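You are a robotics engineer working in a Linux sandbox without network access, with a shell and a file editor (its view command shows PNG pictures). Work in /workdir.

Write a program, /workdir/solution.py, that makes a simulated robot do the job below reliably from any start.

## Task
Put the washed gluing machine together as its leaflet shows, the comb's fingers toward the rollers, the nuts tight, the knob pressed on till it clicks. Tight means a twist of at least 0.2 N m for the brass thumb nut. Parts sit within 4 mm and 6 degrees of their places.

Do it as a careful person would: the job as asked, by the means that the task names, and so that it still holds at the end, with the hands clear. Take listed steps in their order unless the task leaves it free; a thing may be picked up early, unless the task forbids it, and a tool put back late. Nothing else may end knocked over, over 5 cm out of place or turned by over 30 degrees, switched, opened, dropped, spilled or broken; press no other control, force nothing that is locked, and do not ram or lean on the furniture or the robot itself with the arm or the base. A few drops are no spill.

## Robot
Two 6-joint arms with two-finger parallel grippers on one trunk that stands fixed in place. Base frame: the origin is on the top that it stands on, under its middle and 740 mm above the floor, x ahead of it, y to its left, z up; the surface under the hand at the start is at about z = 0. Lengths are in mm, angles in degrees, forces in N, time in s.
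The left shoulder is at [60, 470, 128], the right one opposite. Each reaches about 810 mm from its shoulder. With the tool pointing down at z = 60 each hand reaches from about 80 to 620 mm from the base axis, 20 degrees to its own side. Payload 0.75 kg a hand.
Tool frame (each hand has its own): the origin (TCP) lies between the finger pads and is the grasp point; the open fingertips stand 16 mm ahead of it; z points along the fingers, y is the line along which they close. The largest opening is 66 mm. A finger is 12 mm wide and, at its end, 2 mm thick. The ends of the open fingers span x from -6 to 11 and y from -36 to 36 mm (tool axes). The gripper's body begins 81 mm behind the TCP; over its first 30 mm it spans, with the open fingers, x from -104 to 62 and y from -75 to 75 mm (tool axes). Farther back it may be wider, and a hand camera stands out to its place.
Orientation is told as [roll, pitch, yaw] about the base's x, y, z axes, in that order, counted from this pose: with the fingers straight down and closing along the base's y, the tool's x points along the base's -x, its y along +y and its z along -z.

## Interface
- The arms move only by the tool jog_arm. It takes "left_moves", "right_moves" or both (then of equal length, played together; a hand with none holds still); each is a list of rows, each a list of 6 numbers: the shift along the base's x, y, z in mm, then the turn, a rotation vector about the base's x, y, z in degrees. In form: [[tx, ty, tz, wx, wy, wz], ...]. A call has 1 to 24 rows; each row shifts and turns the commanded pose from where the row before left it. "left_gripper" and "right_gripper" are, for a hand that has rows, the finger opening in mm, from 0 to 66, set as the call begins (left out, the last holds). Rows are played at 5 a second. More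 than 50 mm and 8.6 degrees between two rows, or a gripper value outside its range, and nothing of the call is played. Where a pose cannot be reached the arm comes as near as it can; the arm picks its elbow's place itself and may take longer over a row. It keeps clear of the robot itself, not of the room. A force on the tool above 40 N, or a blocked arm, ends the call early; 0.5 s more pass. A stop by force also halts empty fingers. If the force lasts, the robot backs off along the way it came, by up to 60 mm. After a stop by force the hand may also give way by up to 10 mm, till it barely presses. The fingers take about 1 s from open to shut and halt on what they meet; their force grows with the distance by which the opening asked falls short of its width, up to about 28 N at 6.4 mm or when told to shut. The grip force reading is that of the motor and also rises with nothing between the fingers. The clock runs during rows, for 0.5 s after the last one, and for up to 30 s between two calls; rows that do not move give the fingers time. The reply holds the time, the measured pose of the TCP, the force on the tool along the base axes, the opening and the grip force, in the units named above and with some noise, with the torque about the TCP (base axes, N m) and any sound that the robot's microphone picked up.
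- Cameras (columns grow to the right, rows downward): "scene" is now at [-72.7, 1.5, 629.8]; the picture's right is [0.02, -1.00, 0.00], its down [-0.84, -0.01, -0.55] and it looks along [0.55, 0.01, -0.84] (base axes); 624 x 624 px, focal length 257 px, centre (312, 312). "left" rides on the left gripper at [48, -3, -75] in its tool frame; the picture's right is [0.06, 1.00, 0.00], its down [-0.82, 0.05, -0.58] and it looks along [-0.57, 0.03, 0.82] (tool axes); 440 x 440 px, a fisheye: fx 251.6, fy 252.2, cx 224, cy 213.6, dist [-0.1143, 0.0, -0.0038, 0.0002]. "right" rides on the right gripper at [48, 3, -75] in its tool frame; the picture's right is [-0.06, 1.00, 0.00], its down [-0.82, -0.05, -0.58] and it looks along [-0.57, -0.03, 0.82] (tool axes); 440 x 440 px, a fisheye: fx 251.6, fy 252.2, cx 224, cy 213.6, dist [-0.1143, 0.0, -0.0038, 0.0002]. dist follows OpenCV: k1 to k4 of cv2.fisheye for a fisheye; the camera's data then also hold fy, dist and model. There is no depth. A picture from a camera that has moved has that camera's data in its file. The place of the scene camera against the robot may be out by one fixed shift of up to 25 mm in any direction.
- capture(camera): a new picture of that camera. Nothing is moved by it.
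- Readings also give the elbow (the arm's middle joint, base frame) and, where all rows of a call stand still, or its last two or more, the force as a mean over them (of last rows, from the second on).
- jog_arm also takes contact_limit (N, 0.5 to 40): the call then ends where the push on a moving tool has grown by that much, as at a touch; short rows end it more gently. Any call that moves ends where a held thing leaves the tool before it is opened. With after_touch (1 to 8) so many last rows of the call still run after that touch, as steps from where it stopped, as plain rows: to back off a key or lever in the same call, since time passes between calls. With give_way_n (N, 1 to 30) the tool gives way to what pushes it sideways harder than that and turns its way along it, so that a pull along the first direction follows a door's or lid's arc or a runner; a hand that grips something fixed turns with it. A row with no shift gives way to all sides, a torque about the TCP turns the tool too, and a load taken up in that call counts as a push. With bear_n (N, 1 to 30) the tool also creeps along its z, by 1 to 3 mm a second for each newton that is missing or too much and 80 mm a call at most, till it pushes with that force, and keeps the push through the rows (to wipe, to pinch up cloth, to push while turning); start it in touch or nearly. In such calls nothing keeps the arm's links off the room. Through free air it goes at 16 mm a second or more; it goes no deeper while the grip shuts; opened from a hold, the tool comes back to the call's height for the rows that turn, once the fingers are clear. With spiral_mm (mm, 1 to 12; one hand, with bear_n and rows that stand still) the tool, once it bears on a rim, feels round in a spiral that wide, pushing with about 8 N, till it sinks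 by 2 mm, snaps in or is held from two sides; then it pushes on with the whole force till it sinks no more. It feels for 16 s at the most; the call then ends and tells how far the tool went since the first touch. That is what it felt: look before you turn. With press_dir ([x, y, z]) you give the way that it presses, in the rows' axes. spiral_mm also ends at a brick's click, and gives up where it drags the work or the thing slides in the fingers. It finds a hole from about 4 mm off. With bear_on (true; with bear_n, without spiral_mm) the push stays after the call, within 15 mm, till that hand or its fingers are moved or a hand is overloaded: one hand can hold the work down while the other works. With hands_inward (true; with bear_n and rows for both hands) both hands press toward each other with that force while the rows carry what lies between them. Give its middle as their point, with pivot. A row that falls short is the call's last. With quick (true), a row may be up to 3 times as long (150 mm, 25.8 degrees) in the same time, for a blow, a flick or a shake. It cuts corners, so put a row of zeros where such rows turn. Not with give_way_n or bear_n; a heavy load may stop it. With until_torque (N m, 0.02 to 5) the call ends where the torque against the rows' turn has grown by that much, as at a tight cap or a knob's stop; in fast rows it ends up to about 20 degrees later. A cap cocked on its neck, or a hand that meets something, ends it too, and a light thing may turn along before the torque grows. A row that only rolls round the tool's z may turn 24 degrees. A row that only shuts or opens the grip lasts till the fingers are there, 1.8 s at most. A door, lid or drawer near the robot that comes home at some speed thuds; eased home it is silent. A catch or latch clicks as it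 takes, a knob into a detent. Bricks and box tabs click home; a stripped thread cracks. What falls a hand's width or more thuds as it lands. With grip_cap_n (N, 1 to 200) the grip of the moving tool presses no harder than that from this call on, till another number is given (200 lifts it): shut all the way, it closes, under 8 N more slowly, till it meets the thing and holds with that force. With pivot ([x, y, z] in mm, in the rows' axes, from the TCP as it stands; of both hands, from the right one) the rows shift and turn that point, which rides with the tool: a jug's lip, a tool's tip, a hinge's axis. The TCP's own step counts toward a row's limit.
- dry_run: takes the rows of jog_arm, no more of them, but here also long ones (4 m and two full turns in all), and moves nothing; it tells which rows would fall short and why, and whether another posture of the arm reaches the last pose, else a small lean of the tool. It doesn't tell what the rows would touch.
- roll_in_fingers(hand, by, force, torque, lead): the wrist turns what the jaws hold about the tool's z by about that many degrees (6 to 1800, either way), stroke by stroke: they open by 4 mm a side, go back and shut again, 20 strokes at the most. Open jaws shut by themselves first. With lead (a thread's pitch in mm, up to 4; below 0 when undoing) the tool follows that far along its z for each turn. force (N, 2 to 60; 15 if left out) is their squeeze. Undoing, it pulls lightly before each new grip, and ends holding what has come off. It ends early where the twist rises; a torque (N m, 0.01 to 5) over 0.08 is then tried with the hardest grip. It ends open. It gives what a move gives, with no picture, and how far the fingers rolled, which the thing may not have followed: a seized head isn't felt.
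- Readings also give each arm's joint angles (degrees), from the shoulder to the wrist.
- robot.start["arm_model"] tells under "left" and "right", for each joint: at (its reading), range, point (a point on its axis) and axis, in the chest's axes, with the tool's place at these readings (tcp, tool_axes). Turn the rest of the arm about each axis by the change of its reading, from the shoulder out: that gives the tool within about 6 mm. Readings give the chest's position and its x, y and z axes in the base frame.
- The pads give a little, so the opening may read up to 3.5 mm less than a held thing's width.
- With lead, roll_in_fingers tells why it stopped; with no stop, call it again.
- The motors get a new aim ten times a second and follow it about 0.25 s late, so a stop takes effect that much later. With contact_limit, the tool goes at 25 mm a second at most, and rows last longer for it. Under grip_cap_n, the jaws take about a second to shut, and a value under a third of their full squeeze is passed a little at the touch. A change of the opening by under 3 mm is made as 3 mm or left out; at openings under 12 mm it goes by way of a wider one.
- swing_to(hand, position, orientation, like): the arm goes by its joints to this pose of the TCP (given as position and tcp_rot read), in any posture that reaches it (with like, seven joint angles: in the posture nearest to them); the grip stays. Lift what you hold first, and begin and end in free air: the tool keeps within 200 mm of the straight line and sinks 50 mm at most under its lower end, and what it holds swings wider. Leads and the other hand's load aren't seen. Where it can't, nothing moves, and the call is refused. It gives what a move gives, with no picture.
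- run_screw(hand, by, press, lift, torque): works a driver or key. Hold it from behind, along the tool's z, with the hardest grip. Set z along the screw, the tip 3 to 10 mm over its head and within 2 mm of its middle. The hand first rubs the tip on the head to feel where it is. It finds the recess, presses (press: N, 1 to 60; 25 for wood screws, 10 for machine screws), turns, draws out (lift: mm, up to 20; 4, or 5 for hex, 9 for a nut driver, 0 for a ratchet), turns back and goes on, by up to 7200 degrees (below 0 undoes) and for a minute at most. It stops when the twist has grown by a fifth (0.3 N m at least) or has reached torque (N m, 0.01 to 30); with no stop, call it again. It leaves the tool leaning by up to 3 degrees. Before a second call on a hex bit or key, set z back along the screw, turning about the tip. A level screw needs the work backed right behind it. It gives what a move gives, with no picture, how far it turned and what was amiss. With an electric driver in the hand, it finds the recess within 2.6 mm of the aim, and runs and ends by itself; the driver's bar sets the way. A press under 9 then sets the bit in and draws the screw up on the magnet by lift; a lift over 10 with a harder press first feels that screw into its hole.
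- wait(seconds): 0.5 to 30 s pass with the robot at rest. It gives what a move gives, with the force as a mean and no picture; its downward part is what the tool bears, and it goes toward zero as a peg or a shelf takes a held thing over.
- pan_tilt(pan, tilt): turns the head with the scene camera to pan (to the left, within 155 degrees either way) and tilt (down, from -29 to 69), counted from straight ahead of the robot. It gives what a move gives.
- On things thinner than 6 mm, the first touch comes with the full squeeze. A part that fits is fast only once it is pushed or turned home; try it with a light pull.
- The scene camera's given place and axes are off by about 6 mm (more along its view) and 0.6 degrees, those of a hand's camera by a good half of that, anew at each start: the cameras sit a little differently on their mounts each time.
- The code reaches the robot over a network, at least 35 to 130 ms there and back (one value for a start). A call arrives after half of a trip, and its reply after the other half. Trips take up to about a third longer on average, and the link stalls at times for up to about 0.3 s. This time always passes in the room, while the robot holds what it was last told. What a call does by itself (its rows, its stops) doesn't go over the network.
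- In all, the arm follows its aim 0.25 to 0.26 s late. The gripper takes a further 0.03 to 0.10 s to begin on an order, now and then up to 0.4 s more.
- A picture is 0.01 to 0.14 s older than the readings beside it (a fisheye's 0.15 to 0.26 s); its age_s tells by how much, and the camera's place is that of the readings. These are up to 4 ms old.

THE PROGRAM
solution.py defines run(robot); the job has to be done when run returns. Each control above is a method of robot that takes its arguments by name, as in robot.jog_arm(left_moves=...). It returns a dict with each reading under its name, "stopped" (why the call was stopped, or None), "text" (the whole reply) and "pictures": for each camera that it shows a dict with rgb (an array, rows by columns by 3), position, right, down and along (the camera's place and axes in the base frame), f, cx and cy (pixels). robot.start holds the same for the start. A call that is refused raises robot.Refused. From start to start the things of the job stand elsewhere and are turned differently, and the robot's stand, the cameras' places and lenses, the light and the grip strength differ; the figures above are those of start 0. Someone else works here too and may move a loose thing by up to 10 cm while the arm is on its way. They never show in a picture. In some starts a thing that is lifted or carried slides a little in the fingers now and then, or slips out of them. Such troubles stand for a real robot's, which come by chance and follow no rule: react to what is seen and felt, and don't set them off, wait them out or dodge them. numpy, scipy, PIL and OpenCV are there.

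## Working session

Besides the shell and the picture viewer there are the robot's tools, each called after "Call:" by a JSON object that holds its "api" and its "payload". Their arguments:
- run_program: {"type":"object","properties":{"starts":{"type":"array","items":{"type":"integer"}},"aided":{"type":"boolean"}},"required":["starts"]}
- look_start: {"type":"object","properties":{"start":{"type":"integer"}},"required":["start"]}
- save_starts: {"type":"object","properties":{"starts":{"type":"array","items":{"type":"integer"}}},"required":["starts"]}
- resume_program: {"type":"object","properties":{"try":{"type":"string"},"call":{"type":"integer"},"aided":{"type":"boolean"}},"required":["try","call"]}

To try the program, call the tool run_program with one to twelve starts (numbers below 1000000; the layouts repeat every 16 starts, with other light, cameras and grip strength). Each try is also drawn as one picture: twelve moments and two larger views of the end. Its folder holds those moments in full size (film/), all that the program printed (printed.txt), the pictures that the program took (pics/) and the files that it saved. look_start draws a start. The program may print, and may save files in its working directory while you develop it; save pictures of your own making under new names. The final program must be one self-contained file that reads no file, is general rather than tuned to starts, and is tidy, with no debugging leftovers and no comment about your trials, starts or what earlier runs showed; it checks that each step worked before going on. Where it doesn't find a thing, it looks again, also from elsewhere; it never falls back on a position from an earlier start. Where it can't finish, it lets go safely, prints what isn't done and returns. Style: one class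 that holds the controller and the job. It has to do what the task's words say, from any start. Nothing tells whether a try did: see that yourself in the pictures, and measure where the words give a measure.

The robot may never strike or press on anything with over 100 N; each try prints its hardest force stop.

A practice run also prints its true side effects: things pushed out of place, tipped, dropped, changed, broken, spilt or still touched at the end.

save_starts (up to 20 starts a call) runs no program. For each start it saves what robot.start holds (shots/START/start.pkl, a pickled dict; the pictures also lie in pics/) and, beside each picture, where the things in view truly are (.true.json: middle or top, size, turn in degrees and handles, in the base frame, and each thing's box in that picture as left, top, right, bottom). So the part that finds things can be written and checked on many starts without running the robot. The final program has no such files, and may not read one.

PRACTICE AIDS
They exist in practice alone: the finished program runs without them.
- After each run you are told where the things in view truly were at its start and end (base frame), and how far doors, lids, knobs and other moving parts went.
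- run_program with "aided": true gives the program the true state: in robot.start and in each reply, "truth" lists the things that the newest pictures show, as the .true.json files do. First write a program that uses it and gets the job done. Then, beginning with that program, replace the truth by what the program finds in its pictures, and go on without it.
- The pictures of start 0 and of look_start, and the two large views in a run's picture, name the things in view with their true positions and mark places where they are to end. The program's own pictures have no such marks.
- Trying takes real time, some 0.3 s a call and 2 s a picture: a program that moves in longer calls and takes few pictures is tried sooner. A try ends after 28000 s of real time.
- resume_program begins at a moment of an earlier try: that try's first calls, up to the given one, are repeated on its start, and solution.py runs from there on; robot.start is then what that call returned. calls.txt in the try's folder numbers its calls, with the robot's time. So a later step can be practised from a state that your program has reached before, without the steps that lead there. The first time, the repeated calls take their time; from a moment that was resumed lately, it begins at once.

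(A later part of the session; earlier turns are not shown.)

```bash
cd /workdir; tail -n +420 src/60_handle.py; cat src/50_control.py
```

```text
                action()
                return True
            except (Setback, ValueError, IndexError, cv2.error) as setback:
                print(f"Setback: {setback}.")
                self.note('SETBACK', setback, self.where(setback))
        return False

    def do(self, number):
        """One step of the leaflet: put the part on, unless it is on already, and make sure of it."""
        step = STEPS[number]
        put, secure = ((self.start_nut, self.tighten) if step.kind is NUT else
                       (self.start_knob, self.press_home) if step.kind is KNOB else (self.put_in, self.inspect))
        if len(self.fitted) == number:
            put(step)
        secure(step)

    def unload(self):
        """The last resort for a part that cannot be put back: lower it to what is beneath, and let go."""
        for arm in self.arms:
            if arm.held:
                lowest = carry(self.carried(arm), arm.held.cloud)[:, 2].min()
                self.shift(arm, -Z * min(lowest, 115), contact_limit=10, halts=("",))
                self.let_go(arm)

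    def withdraw(self):
        for arm in sorted(self.arms, key=lambda arm: arm is not self.worker):
            self.park(arm)

    def assemble(self):
        """The whole job.  Gives the numbers of the steps that are not done."""
        undone = list(range(len(STEPS)))
        if not self.persist(self.get_bearings):
            return undone
        for number, step in enumerate(STEPS):
            if self.persist(functools.partial(self.do, number), step.kind):
                undone.remove(number)
            elif not self.persist(self.free_hands) or len(self.fitted) == number:
                break
        with contextlib.suppress(Setback):
            self.unload()
        self.persist(self.withdraw)
        return undone


def run(robot):
    undone = Assembler(robot).assemble()
    for number in undone:
        print(f"Not done: step {number + 1}, the {STEPS[number].kind.name}.")
    if not undone:
        print("The gluing machine is put together.")


class Assembler:
    """The controller of both arms and the job that they do."""

    def __init__(self, robot):
        self.robot, self.reading = robot, robot.start
        self.arms = [Record(hand=hand, span=slice(3 + 18 * k, 21 + 18 * k), held=None, grasp=None, width=54,
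                            slack=np.zeros(6), trim=np.zeros(6), parked=False)
                     for k, hand in enumerate(("right", "left"))]
        # What is unknown: the frame's x, y and yaw, then for each arm its joints' offsets, their
        # give under weight and its camera's place.
        self.errors = np.zeros(39)
        self.doubt = np.diag(np.square(np.r_[25, 25, 3, np.tile(
            (1, 1, 1, 3, 3, 3.5, 0, .3, .3, .4, .4, 0, .5, .5, .9, .3, .3, .3), 2)]))
        self.loose, self.fitted, self.failures, self.fallen = [], [], [], set()
        self.seen, self.bare, self.pale, self.clutter = np.zeros((4, *MAP_SIZE), bool)
        self.walls, self.worker, self.focus, self.clicked = None, None, np.zeros(3), False
        for arm in self.arms:
            arm.aim = self.motors(arm)
            arm.given = inverse(forward(arm.hand, arm.aim)) @ make_view(robot.start["pictures"][arm.hand]).pose

    # ------------------------------------------------------------------ where the arms are

    def motors(self, arm):
        read = self.reading
        return joints(arm.hand, pose(*read[arm.hand + "_position"], *read[arm.hand + "_tcp_rot"]) @ DOWN)

    def angles(self, arm):
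        return flexed(self.motors(arm), self.errors[arm.span]) + arm.trim

    def tool(self, arm):
        return forward(arm.hand, self.angles(arm))

    def gap(self, arm):
        return self.reading[arm.hand + "_finger_gap"]

    def by_distance(self, point):
        return sorted(self.arms, key=lambda arm: norm(point - SHOULDERS[arm.hand]))

    def machine(self, errors=None):
        x, y, yaw = (self.errors if errors is None else errors)[:3]
        return pose(x, y, yaw=yaw)

    # ------------------------------------------------------------------ moving

    def play(self, arm, aims, gap=None, halts=(), **options):
        """Send the arm's motors through these joint aims, one to a row.  Any stop but the halts is a setback."""
        aims = list(np.clip(aims, *AIM_RANGE))
        tools = [forward(arm.hand, aim) for aim in (arm.aim, *aims)]
        rows = [between(a, b).tolist() for a, b in zip(tools, tools[1:])]
        if any(norm(row[:3]) > 50 or norm(row[3:]) > (8.6 if norm(row[:3]) > 1e-6 else 24) for row in rows):
            self.anchor(arm)
            raise Setback(f"the {arm.hand} arm is at the end of its reach")
        if gap is not None:
            options[arm.hand + "_gripper"] = float(np.clip(gap, 0, 66))
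        arm.parked = False
        for first in range(0, len(rows), 24):
            try:
                self.reading = self.robot.jog_arm(**{arm.hand + "_moves": rows[first:first + 24]}, **options)
            except self.robot.Refused as refusal:
                raise Setback(f"a move was refused: {refusal}") from refusal
            for aim in aims[first:first + 24]:
                arm.aim, arm.slack = aim, np.clip(arm.slack + aim - arm.aim, -FRICTION, FRICTION)
            stopped = self.reading["stopped"] or ""
            self.clicked |= any(sound in str(self.reading.get("heard")) for sound in ("click", "snap"))
            self.note('SOUND', self.reading.get("heard")) if self.reading.get("heard") else None
            self.note('STOP', stopped[:90]) if stopped and 'torque' not in stopped else None
            if stopped or "pose is now the measured" in self.reading["text"]:
                self.anchor(arm)
            if arm.held and gap is None and ("left the tool" in stopped or self.gap(arm) < 0.9 * arm.width - 4):
                kind, arm.held, self.focus = arm.held, None, self.tool(arm)[:3, 3]
                self.fallen.add(kind.name)
                raise Setback(f"the {kind.name} slipped out of the {arm.hand} hand")
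            if stopped and not any(halt in stopped for halt in halts):
                raise Setback(f"the {arm.hand} arm was halted: {stopped}")

    def anchor(self, arm):
        """After a stop the robot takes the measured pose for its command."""
        arm.aim, arm.slack = self.motors(arm), np.zeros(6)

    def follow(self, arm, path, pace=30, rest=1, **options):
        """From free air, move through true joint angles at a pace in mm to a row, allowing for friction."""
        path = np.array([self.angles(arm), *path])
        dense = np.vstack([np.linspace(a, b, 12) for a, b in zip(path, path[1:])])
        tools = [forward(arm.hand, q) for q in dense]
        steps = np.array([between(a, b) for a, b in zip(tools, tools[1:])])
        effort = np.maximum(norm(steps[:, :3]) / pace, norm(steps[:, 3:]) / 6.5)
        effort = np.r_[0, np.cumsum(np.maximum(effort, np.abs(np.diff(dense, axis=0)).max(1) / 9))]
        count = int(effort[-1]) + 1 + 2 * (effort[-1] > 1.5)
        speed = np.minimum(np.minimum(np.arange(count), np.arange(count)[::-1]) / 3 + 1 / 3, 1)
        aims, last, slack = [], path[0], arm.slack
        for done in np.cumsum(speed) / speed.sum() * effort[-1]:
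            q = np.array([np.interp(done, effort, column) for column in dense.T])
            last, slack = q, np.clip(slack + 4 * (q - last), -FRICTION, FRICTION)
            aims.append(q - path[0] + arm.aim - arm.slack + slack)
        self.play(arm, aims + aims[-1:] * rest, **options)

    def glide(self, arm, goal, pace=12, **options):
        """Move the tool along a straight line."""
        start = self.tool(arm)
        step = between(start, goal)
        shares = np.linspace(0, 1, int(norm(step[:3]) / 15) + 2)[1:]
        self.follow(arm, [joints(arm.hand, moved(start, step * share)) for share in shares], pace, **options)

    def trace(self, arm, offsets, **options):
        """Take the command, unturned, through these offsets from where it is."""
        command = forward(arm.hand, arm.aim)
        self.play(arm, [joints(arm.hand, rigid(command[:3, :3], command[:3, 3] + offset))
                        for offset in offsets], **options)

    def shift(self, arm, offset, pace=5, **options):
        count = int(norm(offset) / pace) + 1
        self.trace(arm, np.outer(np.arange(1, count + 1) / count, offset), **options)

    def line_up(self, arm, goal, point, back, within=0.6, first=None):
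        """Bring a point of the tool to where a pose has it, ready to go on straight against 'back'.

        Each try comes in by the same loop, which takes up the joints' slack in the same way, so
        that what it misses by can be made good in the next.
        """
        out = unit((goal[:3, 3] - SHOULDERS[arm.hand]) * (1, 1, 0))
        loop = np.outer((12, 12, 12, 12, 8, 4, 0), back) + np.outer((0, 1, 1, 0, 0, 0, 0), 6 * np.cross(Z, out) - 7 * out)
        for attempt in range(5):
            miss = carry(goal, point) - carry(self.tool(arm), point)
            turn = between(self.tool(arm), goal)[3:]
            if attempt and norm(np.cross(miss, back)) < within + 0.1 * attempt and abs(miss @ back) < 2.5:
                break
            if attempt == 0 and first is not None:
                miss = first
            elif norm(miss) > 25:
                raise Setback(f"the {arm.hand} arm does not get to where it is sent")
            command = forward(arm.hand, arm.aim)
            if attempt == 1 and norm(turn) > 0.7:
                command = moved(command, np.r_[carry(command, point) - carry(moved(command, np.r_[0, 0, 0, turn]), point), turn])
            self.play(arm, [joints(arm.hand, moved(command, np.r_[miss + offset, 0, 0, 0])) for offset in loop])
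        self.note('line_up', attempt, miss, turn)

    def roll(self, arm, angle, pace=22, **options):
        """Turn the last joint alone, to this angle."""
        turn = angle - arm.aim[5]
        self.play(arm, list(np.linspace(arm.aim, np.r_[arm.aim[:5], angle], int(abs(turn) / pace) + 2)[1:]), **options)

    def fingers(self, arm, gap, **options):
        self.play(arm, [arm.aim] * 2, gap, **options)

    # ------------------------------------------------------------------ keeping clear

    def standing(self):
        """Shapes and poses of the frame and of what has been fitted to it."""
        return [(FRAME, self.machine())] + [(part.kind.shape, self.machine() @ part.seat) for part in self.fitted]

    def terrain(self, skip=None):
        """Height maps of all that stands on the table: with a tight, a fair and a wide margin."""
        heights = np.float32(14 * cv2.morphologyEx(np.uint8(self.clutter), cv2.MORPH_OPEN, np.ones((9, 9))))
        for shape, place in self.standing() + [(p.kind.shape, p.pose) for p in self.loose if p is not skip]:
            stamp(heights, shape, place)
        tight, fair, wide = (cv2.dilate(heights, disc(margin)) for margin in (2, 6, 12))
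        bare = cv2.morphologyEx(np.uint8(self.bare), cv2.MORPH_CLOSE, np.ones((15, 15)))
        space = cv2.distanceTransform(np.uint8(bare & (heights == 0) & (self.walls > 70)), cv2.DIST_L2, 5)
        return Record(tight=tight, fair=fair, wide=wide, walls=self.walls, space=space)

    def body(self, arm, gap=None):
        """Points of the gripper and of what it holds, in tool axes."""
        points = hand_points(self.gap(arm) if gap is None else gap)
        if arm.held:
            points = np.vstack((points, carry(arm.grasp, arm.held.cloud)))
        return points

    def find_way(self, arm, goal, gap=None):
        """A path of joint angles through free air to a pose, over whatever lies in between; or None."""
        def raised(q, height, radii=(0, 600)):
            tool = forward(arm.hand, q)
            tool = lifted(tool, max(height - carry(tool, points)[:, 2].min() - TIP[2], 0))
            *out, up = tool[:3, 3] - HAND * tool[:3, 2] - SHOULDERS[arm.hand]
            radius = min(np.clip(norm(out), *radii), math.sqrt(max(598 ** 2 - up ** 2, 1)))
            tool[:2, 3] += np.array(out) * (radius / norm(out) - 1)
            return np.clip(joints(arm.hand, tool), *JOINT_RANGE)

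        def rooms(path, heights):
            return np.array([room(arm.hand, q, points, heights, terrain.walls) for a, b in zip(path, path[1:])
                             for q in np.linspace(a, b, int(np.abs(b - a).max() / 1.5) + 2)])

        terrain = self.terrain()
        points = np.vstack([self.body(arm, g) for g in {self.gap(arm), self.gap(arm) if gap is None else gap}])
        start, end = self.angles(arm), joints(arm.hand, goal)
        ends = [rooms((q, q), terrain.wide)[0] for q in (start, end)]
        best = np.inf, None
        for radii, height in itertools.product(((0, 600), (300, 460), (370, 370), (290, 290)), (0, 100, 170, 210, 260)):
            path = [start, raised(start, height), raised(start, height, radii),
                    raised(end, height, radii), raised(end, height), end]
            lack = np.maximum(18 - rooms(path, terrain.wide), 0)
            best = min(best, (lack @ lack + height / 2, path), key=lambda pair: pair[0])
            if lack.max() <= max(18 - min(ends), 0) < 12:
                break
        margins = rooms(best[1], terrain.tight)
        return best[1][1:] if margins.min() >= min(0, margins[0] - 3) else None

    def travel(self, arm, goal, gap=None, path=None):
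        """Take the tool to a pose, with the other arm out of the way."""
        for other in self.arms:
            if other is not arm and goal is not PARKED[arm.hand]:
                self.park(other)
        path = path or self.find_way(arm, goal, gap)
        if path is None:
            raise Setback(f"no free way for the {arm.hand} arm")
        self.follow(arm, path, 24 if arm.held else 34, rest=2, gap=gap)
        arm.trim = np.zeros(6)

    def park(self, arm):
        if not arm.parked:
            self.travel(arm, PARKED[arm.hand])
            arm.parked = True

    # ------------------------------------------------------------------ looking

    def camera(self, arm, errors, motors):
        mount = arm.mount @ twist(errors[arm.span][12:])
        return forward(arm.hand, flexed(motors, errors[arm.span])) @ mount

    def look(self, arm, lost=False):
        """A hand camera's view.  Where the frame shows in it, it also teaches the calibration."""
        mount = arm.mount @ twist(self.errors[arm.span][12:])
        view = make_view(self.robot.capture(camera=arm.hand)["pictures"][arm.hand], (mount, self.gap(arm)), arm.mat)
        motors = joints(arm.hand, view.pose @ inverse(arm.given))
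        view.pose = self.camera(arm, self.errors, motors)
        view.motors = motors  #dev
        others = self.standing()[1:] + [(part.kind.shape, part.pose) for part in self.loose]
        if arm.held:
            others.append((arm.held.shape, view.pose @ inverse(mount) @ arm.grasp))

        def apparent(errors):
            return view.pose @ inverse(self.camera(arm, errors, motors)) @ self.machine(errors)

        machine = self.machine()
        slopes = np.zeros((6, len(self.errors)))
        for k in np.r_[0:3, arm.span]:
            slopes[:, k] = between(machine, apparent(self.errors + 0.01 * np.eye(len(self.errors))[k])) / 0.01
        jitter = slopes[:, arm.span][:, 12:] * (0.5, 0.5, 0.5, 0.12, 0.12, 0.12)
        doubt = slopes @ self.doubt @ slopes.T + jitter @ jitter.T
        fit = fit_edges(view, FRAME, machine, doubt, others, (9, 6, 4, 2.5))
        if lost and fit.score < 0.6:
            fit = find_frame(view, machine, doubt)
        view.fit = fit  #dev
        view.sees_frame = fit.length > 60 and fit.score > 0.45
        if view.sees_frame:
            gain = self.doubt @ slopes.T @ np.linalg.inv(doubt)
            left = np.linalg.inv(fit.information / 2 + np.linalg.inv(doubt))
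            self.errors = self.errors + gain @ between(machine, fit.pose)
            self.doubt = self.doubt - gain @ (doubt - left) @ gain.T
            view.pose = self.machine() @ inverse(fit.pose) @ view.pose
        view.tool = view.pose @ inverse(arm.mount @ twist(self.errors[arm.span][12:]))
        arm.trim = joints(arm.hand, view.tool) - flexed(motors, self.errors[arm.span])
        return view

    def look_at(self, arm, point, distance, yaw=0, pitch=0, lost=False):
        """View a point from about this distance, with the hand turned as nearly so as can be."""
        terrain, points = self.terrain(), self.body(arm, 66)
        sight = arm.mount[:3, 3] + distance * spin(1, -13)[:, 2]
        out = point - SHOULDERS[arm.hand]
        lean = np.r_[unit(out[:2]) @ spin(2, -90)[:2, :2].T, 0]
        for tilt, turn in sorted(itertools.product((0, 12, 24, 36, 48, -12, -24, -36), range(-180, 180, 30)),
                                 key=lambda pair: abs(pair[0]) + abs(pair[1]) / 3):
            tool = twist(np.r_[0, 0, 0, lean * tilt]) @ pose(pitch=pitch, yaw=yaw + turn) @ DOWN
            tool[:3, 3] = point - tool[:3, :3] @ sight
            q = joints(arm.hand, tool)
            if in_range(q) and room(arm.hand, q, points, terrain.wide, terrain.walls) > 20:
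                path = self.find_way(arm, tool, 66)
                if path is not None:
                    self.travel(arm, tool, 66, path)
                    return self.look(arm, lost)
        return None

    def chart(self, view, parts=None):
        """Note where a view shows the bare table, walls, and things other than these parts."""
        rows, columns = np.indices(np.array(MAP_SIZE) // 2) * 2 + 0.5
        points = np.stack((rows + MAP_CORNER[0], columns + MAP_CORNER[1], 0 * rows), -1)
        places, slant = project(view, points), norm(points - view.pose[:3, 3]) / view.pose[2, 3]

        def charted(mask, most=2.2):
            return np.kron(sample(mask, places) & (slant < most), np.ones((2, 2), bool))

        green = np.any([view.free & False] + blobs(view.tints == MAT, 400), 0)
        self.seen |= charted(view.tints > BURNT)
        self.bare |= charted(green)
        self.pale |= charted(np.isin(view.tints, (PALE, DIM)))
        self.walls = wall_distance(self.pale & ~self.bare | ~self.seen, self.bare, self.machine())
        if parts is not None:
            known = np.any([silhouette(view, shape, place, 4) for shape, place in self.standing() + parts], 0)
            self.clutter &= ~charted(view.tints == MAT)
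            self.clutter |= charted((view.tints > MAT) & ~known, 1.25)

    def scan(self, view, centre, radius, kinds=KINDS):
        """Bring the list of loose parts up to date round a place.  Gives what this view shows there."""
        def rank(part):
            return (part.quality - 0.7) * part.shown * math.sqrt(part.scale)

        middle_y = self.machine()[1, 3]
        fits = [fit for fit in find_parts(view, kinds, centre, radius, self.standing(), self.fallen)
                if on_table(carry(fit.pose, fit.kind.cloud), self.walls) and fit.pose[1, 3] < middle_y + 440]
        news = list(fits)
        for part in list(self.loose):
            now = judge(view, part.kind, Record(pose=part.pose, score=0, length=0))
            rivals = [fit for fit in news if (fit.mask & now.mask).sum() > 0.4 * min(fit.mask.sum(), now.mask.sum())
                      or fit.kind is part.kind and norm(between(fit.pose, part.pose)[:3]) < 0.5 * min(fit.kind.plan) + 10]
            gone = now.shown > 0.7 and now.inner < -0.35 and norm(part.pose[:2, 3] - centre[:2]) < radius
            if gone or any(rank(fit) > 0.8 * rank(part) for fit in rivals):
                self.loose = [other for other in self.loose if other is not part]
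            else:
                news = [fit for fit in news if not any(fit is rival for rival in rivals)]
        self.loose += news
        self.chart(view, [(part.kind.shape, part.pose) for part in self.loose + fits])
        return fits

    def survey(self, distance=290, yaw=0, kinds=KINDS):
        """Look the table over for loose parts."""
        middle_y = self.machine()[1, 3]
        spots = np.stack(np.meshgrid(np.arange(0, 640, 30), np.arange(-600, middle_y + 420, 30), 10.), -1).reshape(-1, 3)
        inward = np.abs(carry(inverse(self.machine()), spots)[:, :2]) - (60, 110)
        spots = spots[[on_table(spot[None], self.walls) for spot in spots] & (inward > 0).any(1)]
        for arm in self.arms[::-1]:
            while True:
                mine = spots[(spots[:, 1] > middle_y + 60) == (arm.hand == "left")]
                crowd = (np.abs(mine[:, None] - spots) < (0.3 * distance, 0.5 * distance, 1)).all(2).sum(1)
                if not len(mine) or crowd.max() < 3:
                    break
                point = mine[crowd.argmax()]
                view = self.look_at(arm, point, distance, yaw)
                done = norm(spots - point) < 50
                if view:
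                    self.scan(view, point, 0.75 * distance, kinds)
                    clear = cv2.erode(np.uint8(view.free), disc(18)) & view.open
                    done |= (norm(spots - point) < 0.7 * distance) & (sample(clear, project(view, spots)) > 0)
                spots = spots[~done]

    def spot_frame(self):
        """Find the frame with the head's camera, turning the head if it isn't in sight."""
        picture = self.robot.start["pictures"]["scene"]
        for pan, tilt in ((0, 50), (25, 55), (-25, 55), (0, 35), (0, 65)):
            view = make_view(picture)
            for red in blobs(cv2.dilate(np.uint8(view.tints == RED), disc(2)), 500)[:1]:
                guess = pose(*on_level(view, middle(red), 25)[:2])
                fit = find_frame(view, guess, spread((20, 20, 20, 1.5, 1.5, 6)))
                self.note('FRAME', fit.score, fit.length)
                if fit.score > 0.3:
                    self.errors[:2] = self.focus[:2] = fit.pose[:2, 3]
                    view.pose = self.machine() @ inverse(fit.pose) @ view.pose
                    return self.chart(view)
            self.robot.pan_tilt(pan=pan, tilt=tilt)
            picture = self.robot.capture(camera="scene")["pictures"]["scene"]
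        raise Setback("the machine's frame is not seen")

    def get_bearings(self):
        """Find the frame and the free table, calibrate both arms on the frame, and look for the parts."""
        for arm in self.arms:
            view = make_view(self.robot.start["pictures"][arm.hand])
            arm.mat = view.mat
            arm.mount = fit_fingers(view, arm.given, self.robot.start[arm.hand + "_finger_gap"])
        if self.walls is None:
            self.spot_frame()
        for arm, side in zip(self.arms, (-1, 1)):
            sightings = 0
            for distance, yaw, pitch, y in ((320, 0, 0, 30), (300, -70, -15, 20), (250, 30, 0, 80), (330, -60, -35, 0)):
                point = carry(self.machine(), np.array((0, side * y, 20)))
                if view := self.look_at(arm, point, distance, side * yaw, pitch, lost=True):
                    self.chart(view)
                    sightings += view.sees_frame
            if sightings < 2:
                raise Setback(f"the {arm.hand} hand does not see the frame")
        self.survey()
```

```bash
cd /workdir; cat src/45_plan.py src/40_table.py; cat dev/harness.py dev/e_job.py dev/lib.py dev/v.py dev/n.sh
```

```text
# ---------------------------------------------------------------------------------- grasps

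DETOUR = 14  # the cost of setting a part down on its way


def holds(kind):
    """Every way to hold a kind of part: its pose in the tool, its width there and what speaks against it."""
    if kind.holds is None:
        kind.holds = []
        pad = NUT_PAD if kind is NUT else TIP
        for (point, closing, width), side in itertools.product(kind.grips, SIDES):
            points = hand_points(width + 6)
            for angle in range(0, 360, 9):
                along = twist(np.r_[0, 0, 0, closing * angle])[:3, :3] @ (X if closing[2] else -Z)
                axes = np.column_stack((np.cross(side * closing, along), side * closing, along))
                tool = rigid(axes, point - axes @ pad)
                if not inside(kind.shape, carry(tool, points)).any():
                    cost = 0 if closing is kind.grips[0][1] else 8
                    kind.holds.append(Record(grasp=inverse(tool), width=width, cost=cost))
    return kind.holds


def backed(tool, distance):
    return tool @ pose(z=-distance)


def stance_cost(hand, tool, gap, site):
    """How poor a tool pose is for taking or leaving a part, with its way in; infinite if it is barred."""
    way = [joints(hand, backed(tool, distance)) for distance in (0, 6, 14, 26, 50)]
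    gate, hover = (joints(hand, lifted(tool, height)) for height in site.heights)
    if not all(map(in_range, way + [hover])):
        return np.inf
    points, terrain = hand_points(gap), site.terrain
    cost = lean_cost(tool) + max(45 - gate[2], 0) ** 2 / 40 + (gate[5] / site.twist) ** 2
    for heights, penalty in ((terrain.wide, 1), (terrain.fair, 4), (terrain.tight, np.inf)):
        least = min(room(hand, q, points, heights, terrain.walls) for q in way)
        if least > 1.5:
            return cost + max(5 - least, 0) / 2
        cost += penalty
    return cost


def lean_cost(tool):
    return (1 + tool[2, 2]) * 30 + tool[2, 1] ** 2 * 40


def make_site(kind, place, spare, terrain, lean=(0, 57), heights=(0, 60)):
    """A pose in which a part may be taken or left, with this much spare opening and lean of the tool."""
    place = lifted(place, max(-carry(place, kind.cloud)[:, 2].min(), 0))
    places = np.array([place @ turn for turn in kind.turns])
    most, least = np.cos(np.radians(lean))
    tools = [sorted((tool for tool in places @ inverse(hold.grasp) if least < -tool[2, 2] <= most + 1e-6),
                    key=lean_cost) for hold in holds(kind)]
    return Record(kind=kind, place=place, spare=spare, terrain=terrain, heights=heights, tools=tools, twist=40 if kind is NUT and lean[1] < 10 else 200, known={},
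                  bounds=np.array([lean_cost(options[0]) if options else np.inf for options in tools]))


def best_stance(site, hand, k):
    """Cost and tool pose of the best way for a hand to be at a site in one of the holds."""
    if (hand, k) not in site.known:
        best, gap = (np.inf, None), min(holds(site.kind)[k].width + site.spare, 66)
        for tool in site.tools[k]:
            if lean_cost(tool) < best[0] - 0.01:
                best = min(best, (stance_cost(hand, tool, gap, site), tool), key=lambda pair: pair[0])
        site.known[hand, k] = best
    return site.known[hand, k]


def plan_move(start, end, limit=np.inf):
    """The best way to carry a part from one site to another without letting go; its cost may be infinite."""
    best = Record(cost=limit, hand=None)
    bounds = start.bounds + end.bounds + [hold.cost for hold in holds(start.kind)]
    for k, hand in itertools.product(np.argsort(bounds), SHOULDERS):
        if bounds[k] >= best.cost:
            break
        hold, (first, pick) = holds(start.kind)[k], best_stance(start, hand, k)
        if hold.cost + first + end.bounds[k] < best.cost:
            second, place = best_stance(end, hand, k)
            if (cost := hold.cost + first + second) < best.cost:
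                best = Record(cost=cost, hand=hand, hold=hold, pick=pick, place=place @ hold.grasp, end=end)
    return best if best.hand else Record(cost=np.inf)


def stopovers(start, rest):
    """Sites on the bare table for a part in this rest: between the arms, and near where it lies."""
    kind, terrain = start.kind, start.terrain
    spots = np.stack(np.meshgrid(np.arange(100, 560, 10), np.arange(-450, 450, 10)), -1).reshape(-1, 2)
    size = max(kind.plan) / 2
    spare = below(terrain.space, spots) - min(size, 25)
    usable = (spare > 14) & (below(terrain.walls, spots) > size + 70)
    reach = np.max([norm(spots - shoulder[:2]) for shoulder in SHOULDERS.values()], 0)
    for costs in [reach] * 4 + [norm(spots - start.place[:2, 3]) / 2] * 3:
        spot = spots[np.where(usable, costs - 3 * np.minimum(spare, size + 25), np.inf).argmin()]
        if not usable.any():
            break
        usable &= norm(spots - spot) > 60
        for yaw in (0,) if kind.axis == 2 and abs(rest[2, 2]) > 0.9 else range(0, 360, 30):
            place = pose(*spot, yaw=yaw) @ rest
            if below(terrain.space, carry(place, kind.cloud)).min() > 14:
                yield make_site(kind, place, 12, terrain)


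def plan_route(start, goal):
    """The first move of the best way to a goal: straight there, or by a stop on the table."""
    def tilt(place):
        return min(norm((place @ turn)[2, :3] - goal.place[2, :3]) for turn in kind.turns)

    kind, best = start.kind, plan_move(start, goal)
    for rest in sorted(kind.stands, key=tilt):
        if best.cost <= DETOUR + 10 or tilt(rest) > max(tilt(start.place) - 0.3, 0.1):
            break
        for site in stopovers(start, rest):
            onward = plan_move(site, goal, best.cost - DETOUR).cost if tilt(rest) < 0.1 else 100 * tilt(rest)
            first = plan_move(start, site, best.cost - DETOUR - onward) if onward < best.cost else best
            if first.cost + DETOUR + onward < best.cost:
                best, best.cost = first, first.cost + DETOUR + onward
    return best


def nearest(kind, place, like):
    """Of the poses that leave a part just as it lies, the one turned most like another."""
    place = min((place @ turn for turn in kind.turns), key=lambda other: norm(between(other, like)[3:]))
    if kind.axis is not None:
        place = place @ rigid(spin(kind.axis, between(place, like)[3:] @ place[:3, kind.axis]))
    return place


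def gap_between(kind, first, second):
    """The farthest that a point of a part moves from one pose to another."""
    return norm(carry(first, kind.cloud) - carry(second, kind.cloud)).max()

# ---------------------------------------------------------------------------------- the table

MAP_CORNER, MAP_SIZE = np.array((-320, -900)), (1150, 1750)  # maps have one cell per mm
PARKED = {"left": pose(350, 440, 280) @ DOWN, "right": pose(340, -400, 280) @ DOWN}


def cells(points):
    """Map pixels (column, row) under world points."""
    return (points[..., :2] - MAP_CORNER)[..., ::-1]


def below(heights, points):
    rows, columns = np.clip(points[..., :2] - MAP_CORNER + 0.5, 0, np.subtract(MAP_SIZE, 1)).astype(int).T
    return heights[rows, columns].T


def stamp(heights, shape, place):
    """Raise a height map to the top of a shape."""
    for piece in shape.pieces:
        points = carry(place, piece)
        low = np.maximum(cells(points).min(0).astype(int) - 1, 0)
        high = cells(points).max(0).astype(int) + 3
        patch = heights[low[1]:high[1], low[0]:high[0]]
        if patch.size:
            mask = fill(patch.shape, [cells(points) - low])
            patch[mask] = np.maximum(patch[mask], points[:, 2].max())


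def wall_distance(unknown, bare, machine):
    """Map of the distance to what is tall: the leaflet, the walls, the mast and all that lies unseen."""
    own = np.zeros(MAP_SIZE, np.uint8)
    for foot, radius in [(shoulder, 135) for shoulder in SHOULDERS.values()] + [(np.zeros(2), 70), (machine[:3, 3], 170)]:
        cv2.circle(own, cells(foot).astype(int), radius, 1, -1)
    own[:-MAP_CORNER[0] + 40, -MAP_CORNER[1] - 520:-MAP_CORNER[1] + 520] = 1
    unknown = cv2.morphologyEx(np.uint8(unknown), cv2.MORPH_CLOSE, np.ones((61, 61)))
    unknown[bare | (own > 0)] = 0
    unknown = cv2.morphologyEx(unknown, cv2.MORPH_OPEN, np.ones((41, 41)))
    labels = cv2.connectedComponents(unknown)[1]
    tall = np.uint8(np.isin(labels, np.r_[labels[-1], labels[:, 0], labels[:, -1]]) & (unknown > 0))
    cv2.line(tall, cells(np.zeros(2)).astype(int), cells(np.array((-90, 0))).astype(int), 1, 50)
    return sum(sign * cv2.distanceTransform(mask, cv2.DIST_L2, 5) for sign, mask in ((1, 1 - tall), (-1, tall)))


def on_table(points, walls):
    """Whether a part with these points can be one of ours: off the walls and off the robot's feet."""
    middle = points.mean(0)[:2]
    return bool(below(walls, middle) > 12 and middle[0] > -30 and norm(middle) > 55
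                and all(norm(middle - foot[:2]) > 115 for foot in SHOULDERS.values()))


def room(hand, q, points, heights, walls):
    """How far an arm, and these points of its tool, keep from the heights, the walls and its foot."""
    elbow, wrist, tool = limbs(hand, q)
    corner = SHOULDERS[hand] + 300 * (spin(2, q[0]) @ spin(1, q[1] - 11.3))[:, 2]
    points = carry(tool, points)
    return min((points[:, 2] - below(heights, points)).min(), below(walls, points).min() - 10,
               below(walls, np.vstack((corner, np.linspace(elbow, wrist, 5)))).min() - 32,
               norm(points[:, :2] - SHOULDERS[hand][:2]).min() - 85)

# ======================= dev harness =======================
import pickle, time, os, sys, re
np.set_printoptions(precision=2,suppress=True,linewidth=170,floatmode='fixed')
cv2.setNumThreads(0)
def guarded(robot,body):
    import traceback
    a=Dev(robot)
    try: body(a)
    except Exception as e:
        a.say('EXC',repr(e)[:300],[f'{f.name}:{f.lineno}' for f in traceback.extract_tb(e.__traceback__)][2:])
    finally: a.save()
class Dev(Assembler):
    def __init__(s,robot):
        s.log=[]; s.tag=''; s.t0=time.process_time(); s.w0=time.time()
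        class R:
            start=robot.start; n=0; Refused=robot.Refused
            def __getattr__(r,name):
                f=getattr(robot,name)
                def g(**kw):
                    out=f(**kw); r.n+=1
                    if name=='capture': s.last=out; s.pic=out['pictures'][kw['camera']]
                    return out
                return g
        r=R()
        if 'left_position' not in r.start or 'left' not in r.start.get('pictures',{}) or 'scene' not in r.start['pictures']:
            r.start=dict(robot.wait(seconds=0.5)); r.start['pictures']={h:robot.capture(camera=h)['pictures'][h] for h in ('left','right')}; r.n=3
        super().__init__(r)
    def say(s,*a): print(f'[{s.robot.n} {s.reading["time_s"]:.0f}s cpu{time.process_time()-s.t0:.0f}]',*a,flush=True)
    def look(s,arm,*a,**k):
        v=super().look(arm,*a,**k)
        with open('pics.pkl','ab') as f: pickle.dump(s.pic,f)
        s.log.append(dict(pose=v.pose,free=np.packbits(v.free),hand=arm.hand,tool=v.tool,gap=s.gap(arm),motors=v.motors,machine=s.machine(),tag=s.tag,n=s.robot.n,
            things=[(t.kind.name,t.pose.copy()) for t in s.loose],fitted=[(t.kind.name,t.seat) for t in s.fitted],held=(arm.held.name,arm.grasp.copy()) if arm.held else None,fit=(v.fit.score,v.fit.length)))
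        if s.verbose: s.say('look',len(s.log)-1,arm.hand,'frame %.2f %d'%(v.fit.score,v.fit.length),'trim',arm.trim)
        return v
    verbose=False
    def scan(s,v,c,r,*a):
        F=super().scan(v,c,r,*a); s.log[-1].update(centre=c,radius=r,found=[(f.kind.name,f.pose.copy(),f.quality) for f in F]); return F
    def census(s): return ' '.join('%s%s(%.0f,%.0f,%.1f)'%(t.kind.name[:3],'v' if t.pose[2,2]<-.5 else '',*t.pose[:2,3],t.quality) for t in sorted(s.loose,key=lambda t:t.kind.name))
    def count(s): return ' '.join('%s:%d'%(k.name[:4],n) for k in KINDS for n in [sum(t.kind is k for t in s.loose)] if n!=k.count) or 'complete'
    def save(s): pickle.dump(dict(log=s.log,errors=s.errors,doubt=s.doubt,bare=np.packbits(s.bare),pale=np.packbits(s.pale),seen=np.packbits(s.seen),clutter=np.packbits(s.clutter),loose=[(t.kind.name,t.pose,t.quality,t.scale,t.shown) for t in s.loose],mounts=[getattr(a,'mount',None) for a in s.arms]),open('log.pkl','wb'))
    quiet=False
    def note(s,*a):
        with open('notes.txt','a') as f: print(f'[{s.robot.n} {s.reading["time_s"]:.0f}s L{len(s.log)-1}]',*[round(float(x),2) if isinstance(x,(float,np.floating)) else x for x in a],file=f)
    STATE=('errors','doubt','loose','fitted','seen','bare','pale','clutter','arms','failures','fallen','focus')
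    def dump(s,path):
        class P(pickle.Pickler):
            def persistent_id(p,o): return o.name if any(o is k for k in KINDS) else next((i for i,t in enumerate(STEPS) if t is o),None)
        for t in s.loose: t.mask=None
        d={k:getattr(s,k) for k in s.STATE}; d['worker']=s.worker.hand if s.worker else None
        for k in ('seen','bare','pale','clutter'): d[k]=np.packbits(d[k])
        with open(path,'wb') as f: P(f).dump(d)
    def restore(s,path,arms=False):
        class U(pickle.Unpickler):
            def persistent_load(p,n): return STEPS[n] if isinstance(n,int) else next(k for k in KINDS if k.name==n)
        d=U(open(path,'rb')).load()
        for k in ('seen','bare','pale','clutter'): d[k]=np.unpackbits(d[k])[:MAP_SIZE[0]*MAP_SIZE[1]].reshape(MAP_SIZE)>0
        for new,old in zip(s.arms,d.pop('arms')):
            for k in (old.__dict__ if arms else ('mount','mat','given')): setattr(new,k,getattr(old,k))
        s.__dict__.update(d); s.worker=next((a for a in s.arms if getattr(a,'hand',0)==d.get('worker')),None); s.walls=wall_distance(s.pale&~s.bare|~s.seen,s.bare,s.machine())
    def prepare(s):
        S=os.getcwd().split('start')[-1]; path=f'/workdir/cache/{S}.pkl'
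        if os.path.exists(path): s.restore(path)
        else:
            s.get_bearings(); s.survey(); s.dump(path)
    def watch(s,arm,*a):
        v=super().watch(arm,*a); s.log[-1]['grasp']=arm.grasp; return v
    def where(s,e):
        import traceback
        return ' '.join(f'{f.name}:{f.lineno}' for f in traceback.extract_tb(e.__traceback__)[2:])
    def get_bearings(s):
        if s.walls is not None and s.loose: return
        S=os.getcwd().split('start')[-1]; path=f'/workdir/cache/{S}.pkl'
        if s.cached and os.path.exists(path): s.restore(path)
        else: super().get_bearings(); s.dump(path)
        s.say(s.count(),s.machine()[:2,3].round()); s.note('CENSUS',s.census())
    cached=False
    def do(s,k):
        s.tag=STEPS[k].kind.name; s.note('=====',k,s.tag)
        super().do(k); s.dump(f'ck{k+1}.pkl'); s.note('DONE',k+1,'call',s.robot.n,'wall',int(time.time()-s.w0))
    def persist(s,action,kind=None):
        if getattr(action,'args',None) and action.args[0]<s.first: return True
        if getattr(action,'args',None) and action.args[0]>=s.last_step: return True
        return super().persist(action,kind)
    first=0; last_step=99
def body(a):
    undone=a.assemble()
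    import resource
    a.say('undone',undone,'wall',int(time.time()-a.w0),'MB',resource.getrusage(resource.RUSAGE_SELF).ru_maxrss//1000)
def run(robot): guarded(robot,body)
"""dev: load the sources as one module namespace"""
import glob, sys, pickle, types
def source(): return ''.join(open(f).read() for f in sorted(glob.glob('/workdir/src/[0-9]*.py')))
open('/workdir/dev/core.py','w').write(source())
sys.path.insert(0,'/workdir/dev')
from core import *
from mont import mont
np.set_printoptions(precision=2,suppress=True,linewidth=170,floatmode='fixed')
def show(view,items=(),sc=2,gamma=0.75,mask=None,others=()):
    rgb=view.rgb.copy()
    if mask is not None: rgb[~mask]=rgb[~mask]*0.6+np.array([0,0,70])
    im=cv2.resize((255*(rgb/255.)**gamma).clip(0,255).astype(np.uint8),None,fx=sc,fy=sc,interpolation=cv2.INTER_CUBIC)
    items=list(items)
    for k,(sh,T) in enumerate(items):
        P,_=in_sight(view,sh,T,items[:k]+items[k+1:]+list(others))
        for u,v in ((project(view,P)+.5)*sc-.5).round().astype(int):
            if 0<=v<im.shape[0]-1 and 0<=u<im.shape[1]-1: im[v:v+1+(sc>2.4),u:u+1+(sc>2.4)]=[(0,255,255),(0,0,255),(255,0,255),(255,0,0)][k%4]
    return im
def read_pose(r,h): 
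    return pose(*r[h+'_position'],*r[h+'_tcp_rot'])@DOWN
def load(run):
    D=pickle.load(open(f'/workdir/runs/{run}/log.pkl','rb'))
    if D['log'] and 'pic' not in D['log'][0]:
        f=open(f'/workdir/runs/{run}/pics.pkl','rb')
        for l in D['log']: l['pic']=pickle.load(f)
    return D
def view_of(l):
    v=make_view(l['pic']); v.pose=l['pose']; v.free=np.unpackbits(l['free'])[:v.free.size].reshape(v.free.shape)>0; v.tool=l['tool']; paint(v); return v
PAL=np.array([(0,0,160),(0,200,255),(0,130,0),(255,220,0),(170,110,50),(255,0,0),(0,0,0),(100,100,130),(240,240,240)],np.uint8)
KIND={k.name:k for k in KINDS}
"""v.py run 'idx list' [scale cols crop]: looks with overlays"""
from lib import *
run=sys.argv[1]; D=load(run); idx=eval(sys.argv[2]); sc=float(sys.argv[3]) if len(sys.argv)>3 else 1.5; cols=int(sys.argv[4]) if len(sys.argv)>4 else 3
crop=eval(sys.argv[5]) if len(sys.argv)>5 else (0,330,0,440); plain=len(sys.argv)>6
ims=[]
for i in idx:
    l=D['log'][i]; v=view_of(l); items=[]
    if l['held']: items.append((KIND[l['held'][0]].shape,l['tool']@l.get('grasp',l['held'][1])))
    items+=[(FRAME,l['machine'])]+[(KIND[n].shape,l['machine']@T) for n,T in l.get('fitted',[])]
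    items+=[(KIND[n].shape,T) for n,T,q in l.get('found',[])]
    im=show(v,[] if plain else items,sc); r0,r1,c0,c1=[int(c*sc) for c in crop]; ims.append(im[r0:r1,c0:c1])
mont(ims,cols,'/tmp/a.png',[f"{i} {D['log'][i]['tag']}" for i in idx])
#!/bin/bash
# n.sh run pattern [maxlines]: filtered notes
for d in /workdir/runs/$1*; do echo "== $(basename $d)"; grep -E "$2" $d/notes.txt | sed -E 's/^\[([0-9]+) [0-9]+s (L[-0-9]+)\]/\1 \2/; s/([0-9]\.[0-9])[0-9]/\1/g; s/ +/ /g; s/\[ /[/g; s/-0\.0/0/g; s/np.float64//g' | ${4:-head} -n ${3:-100} | cut -c1-150; done
```

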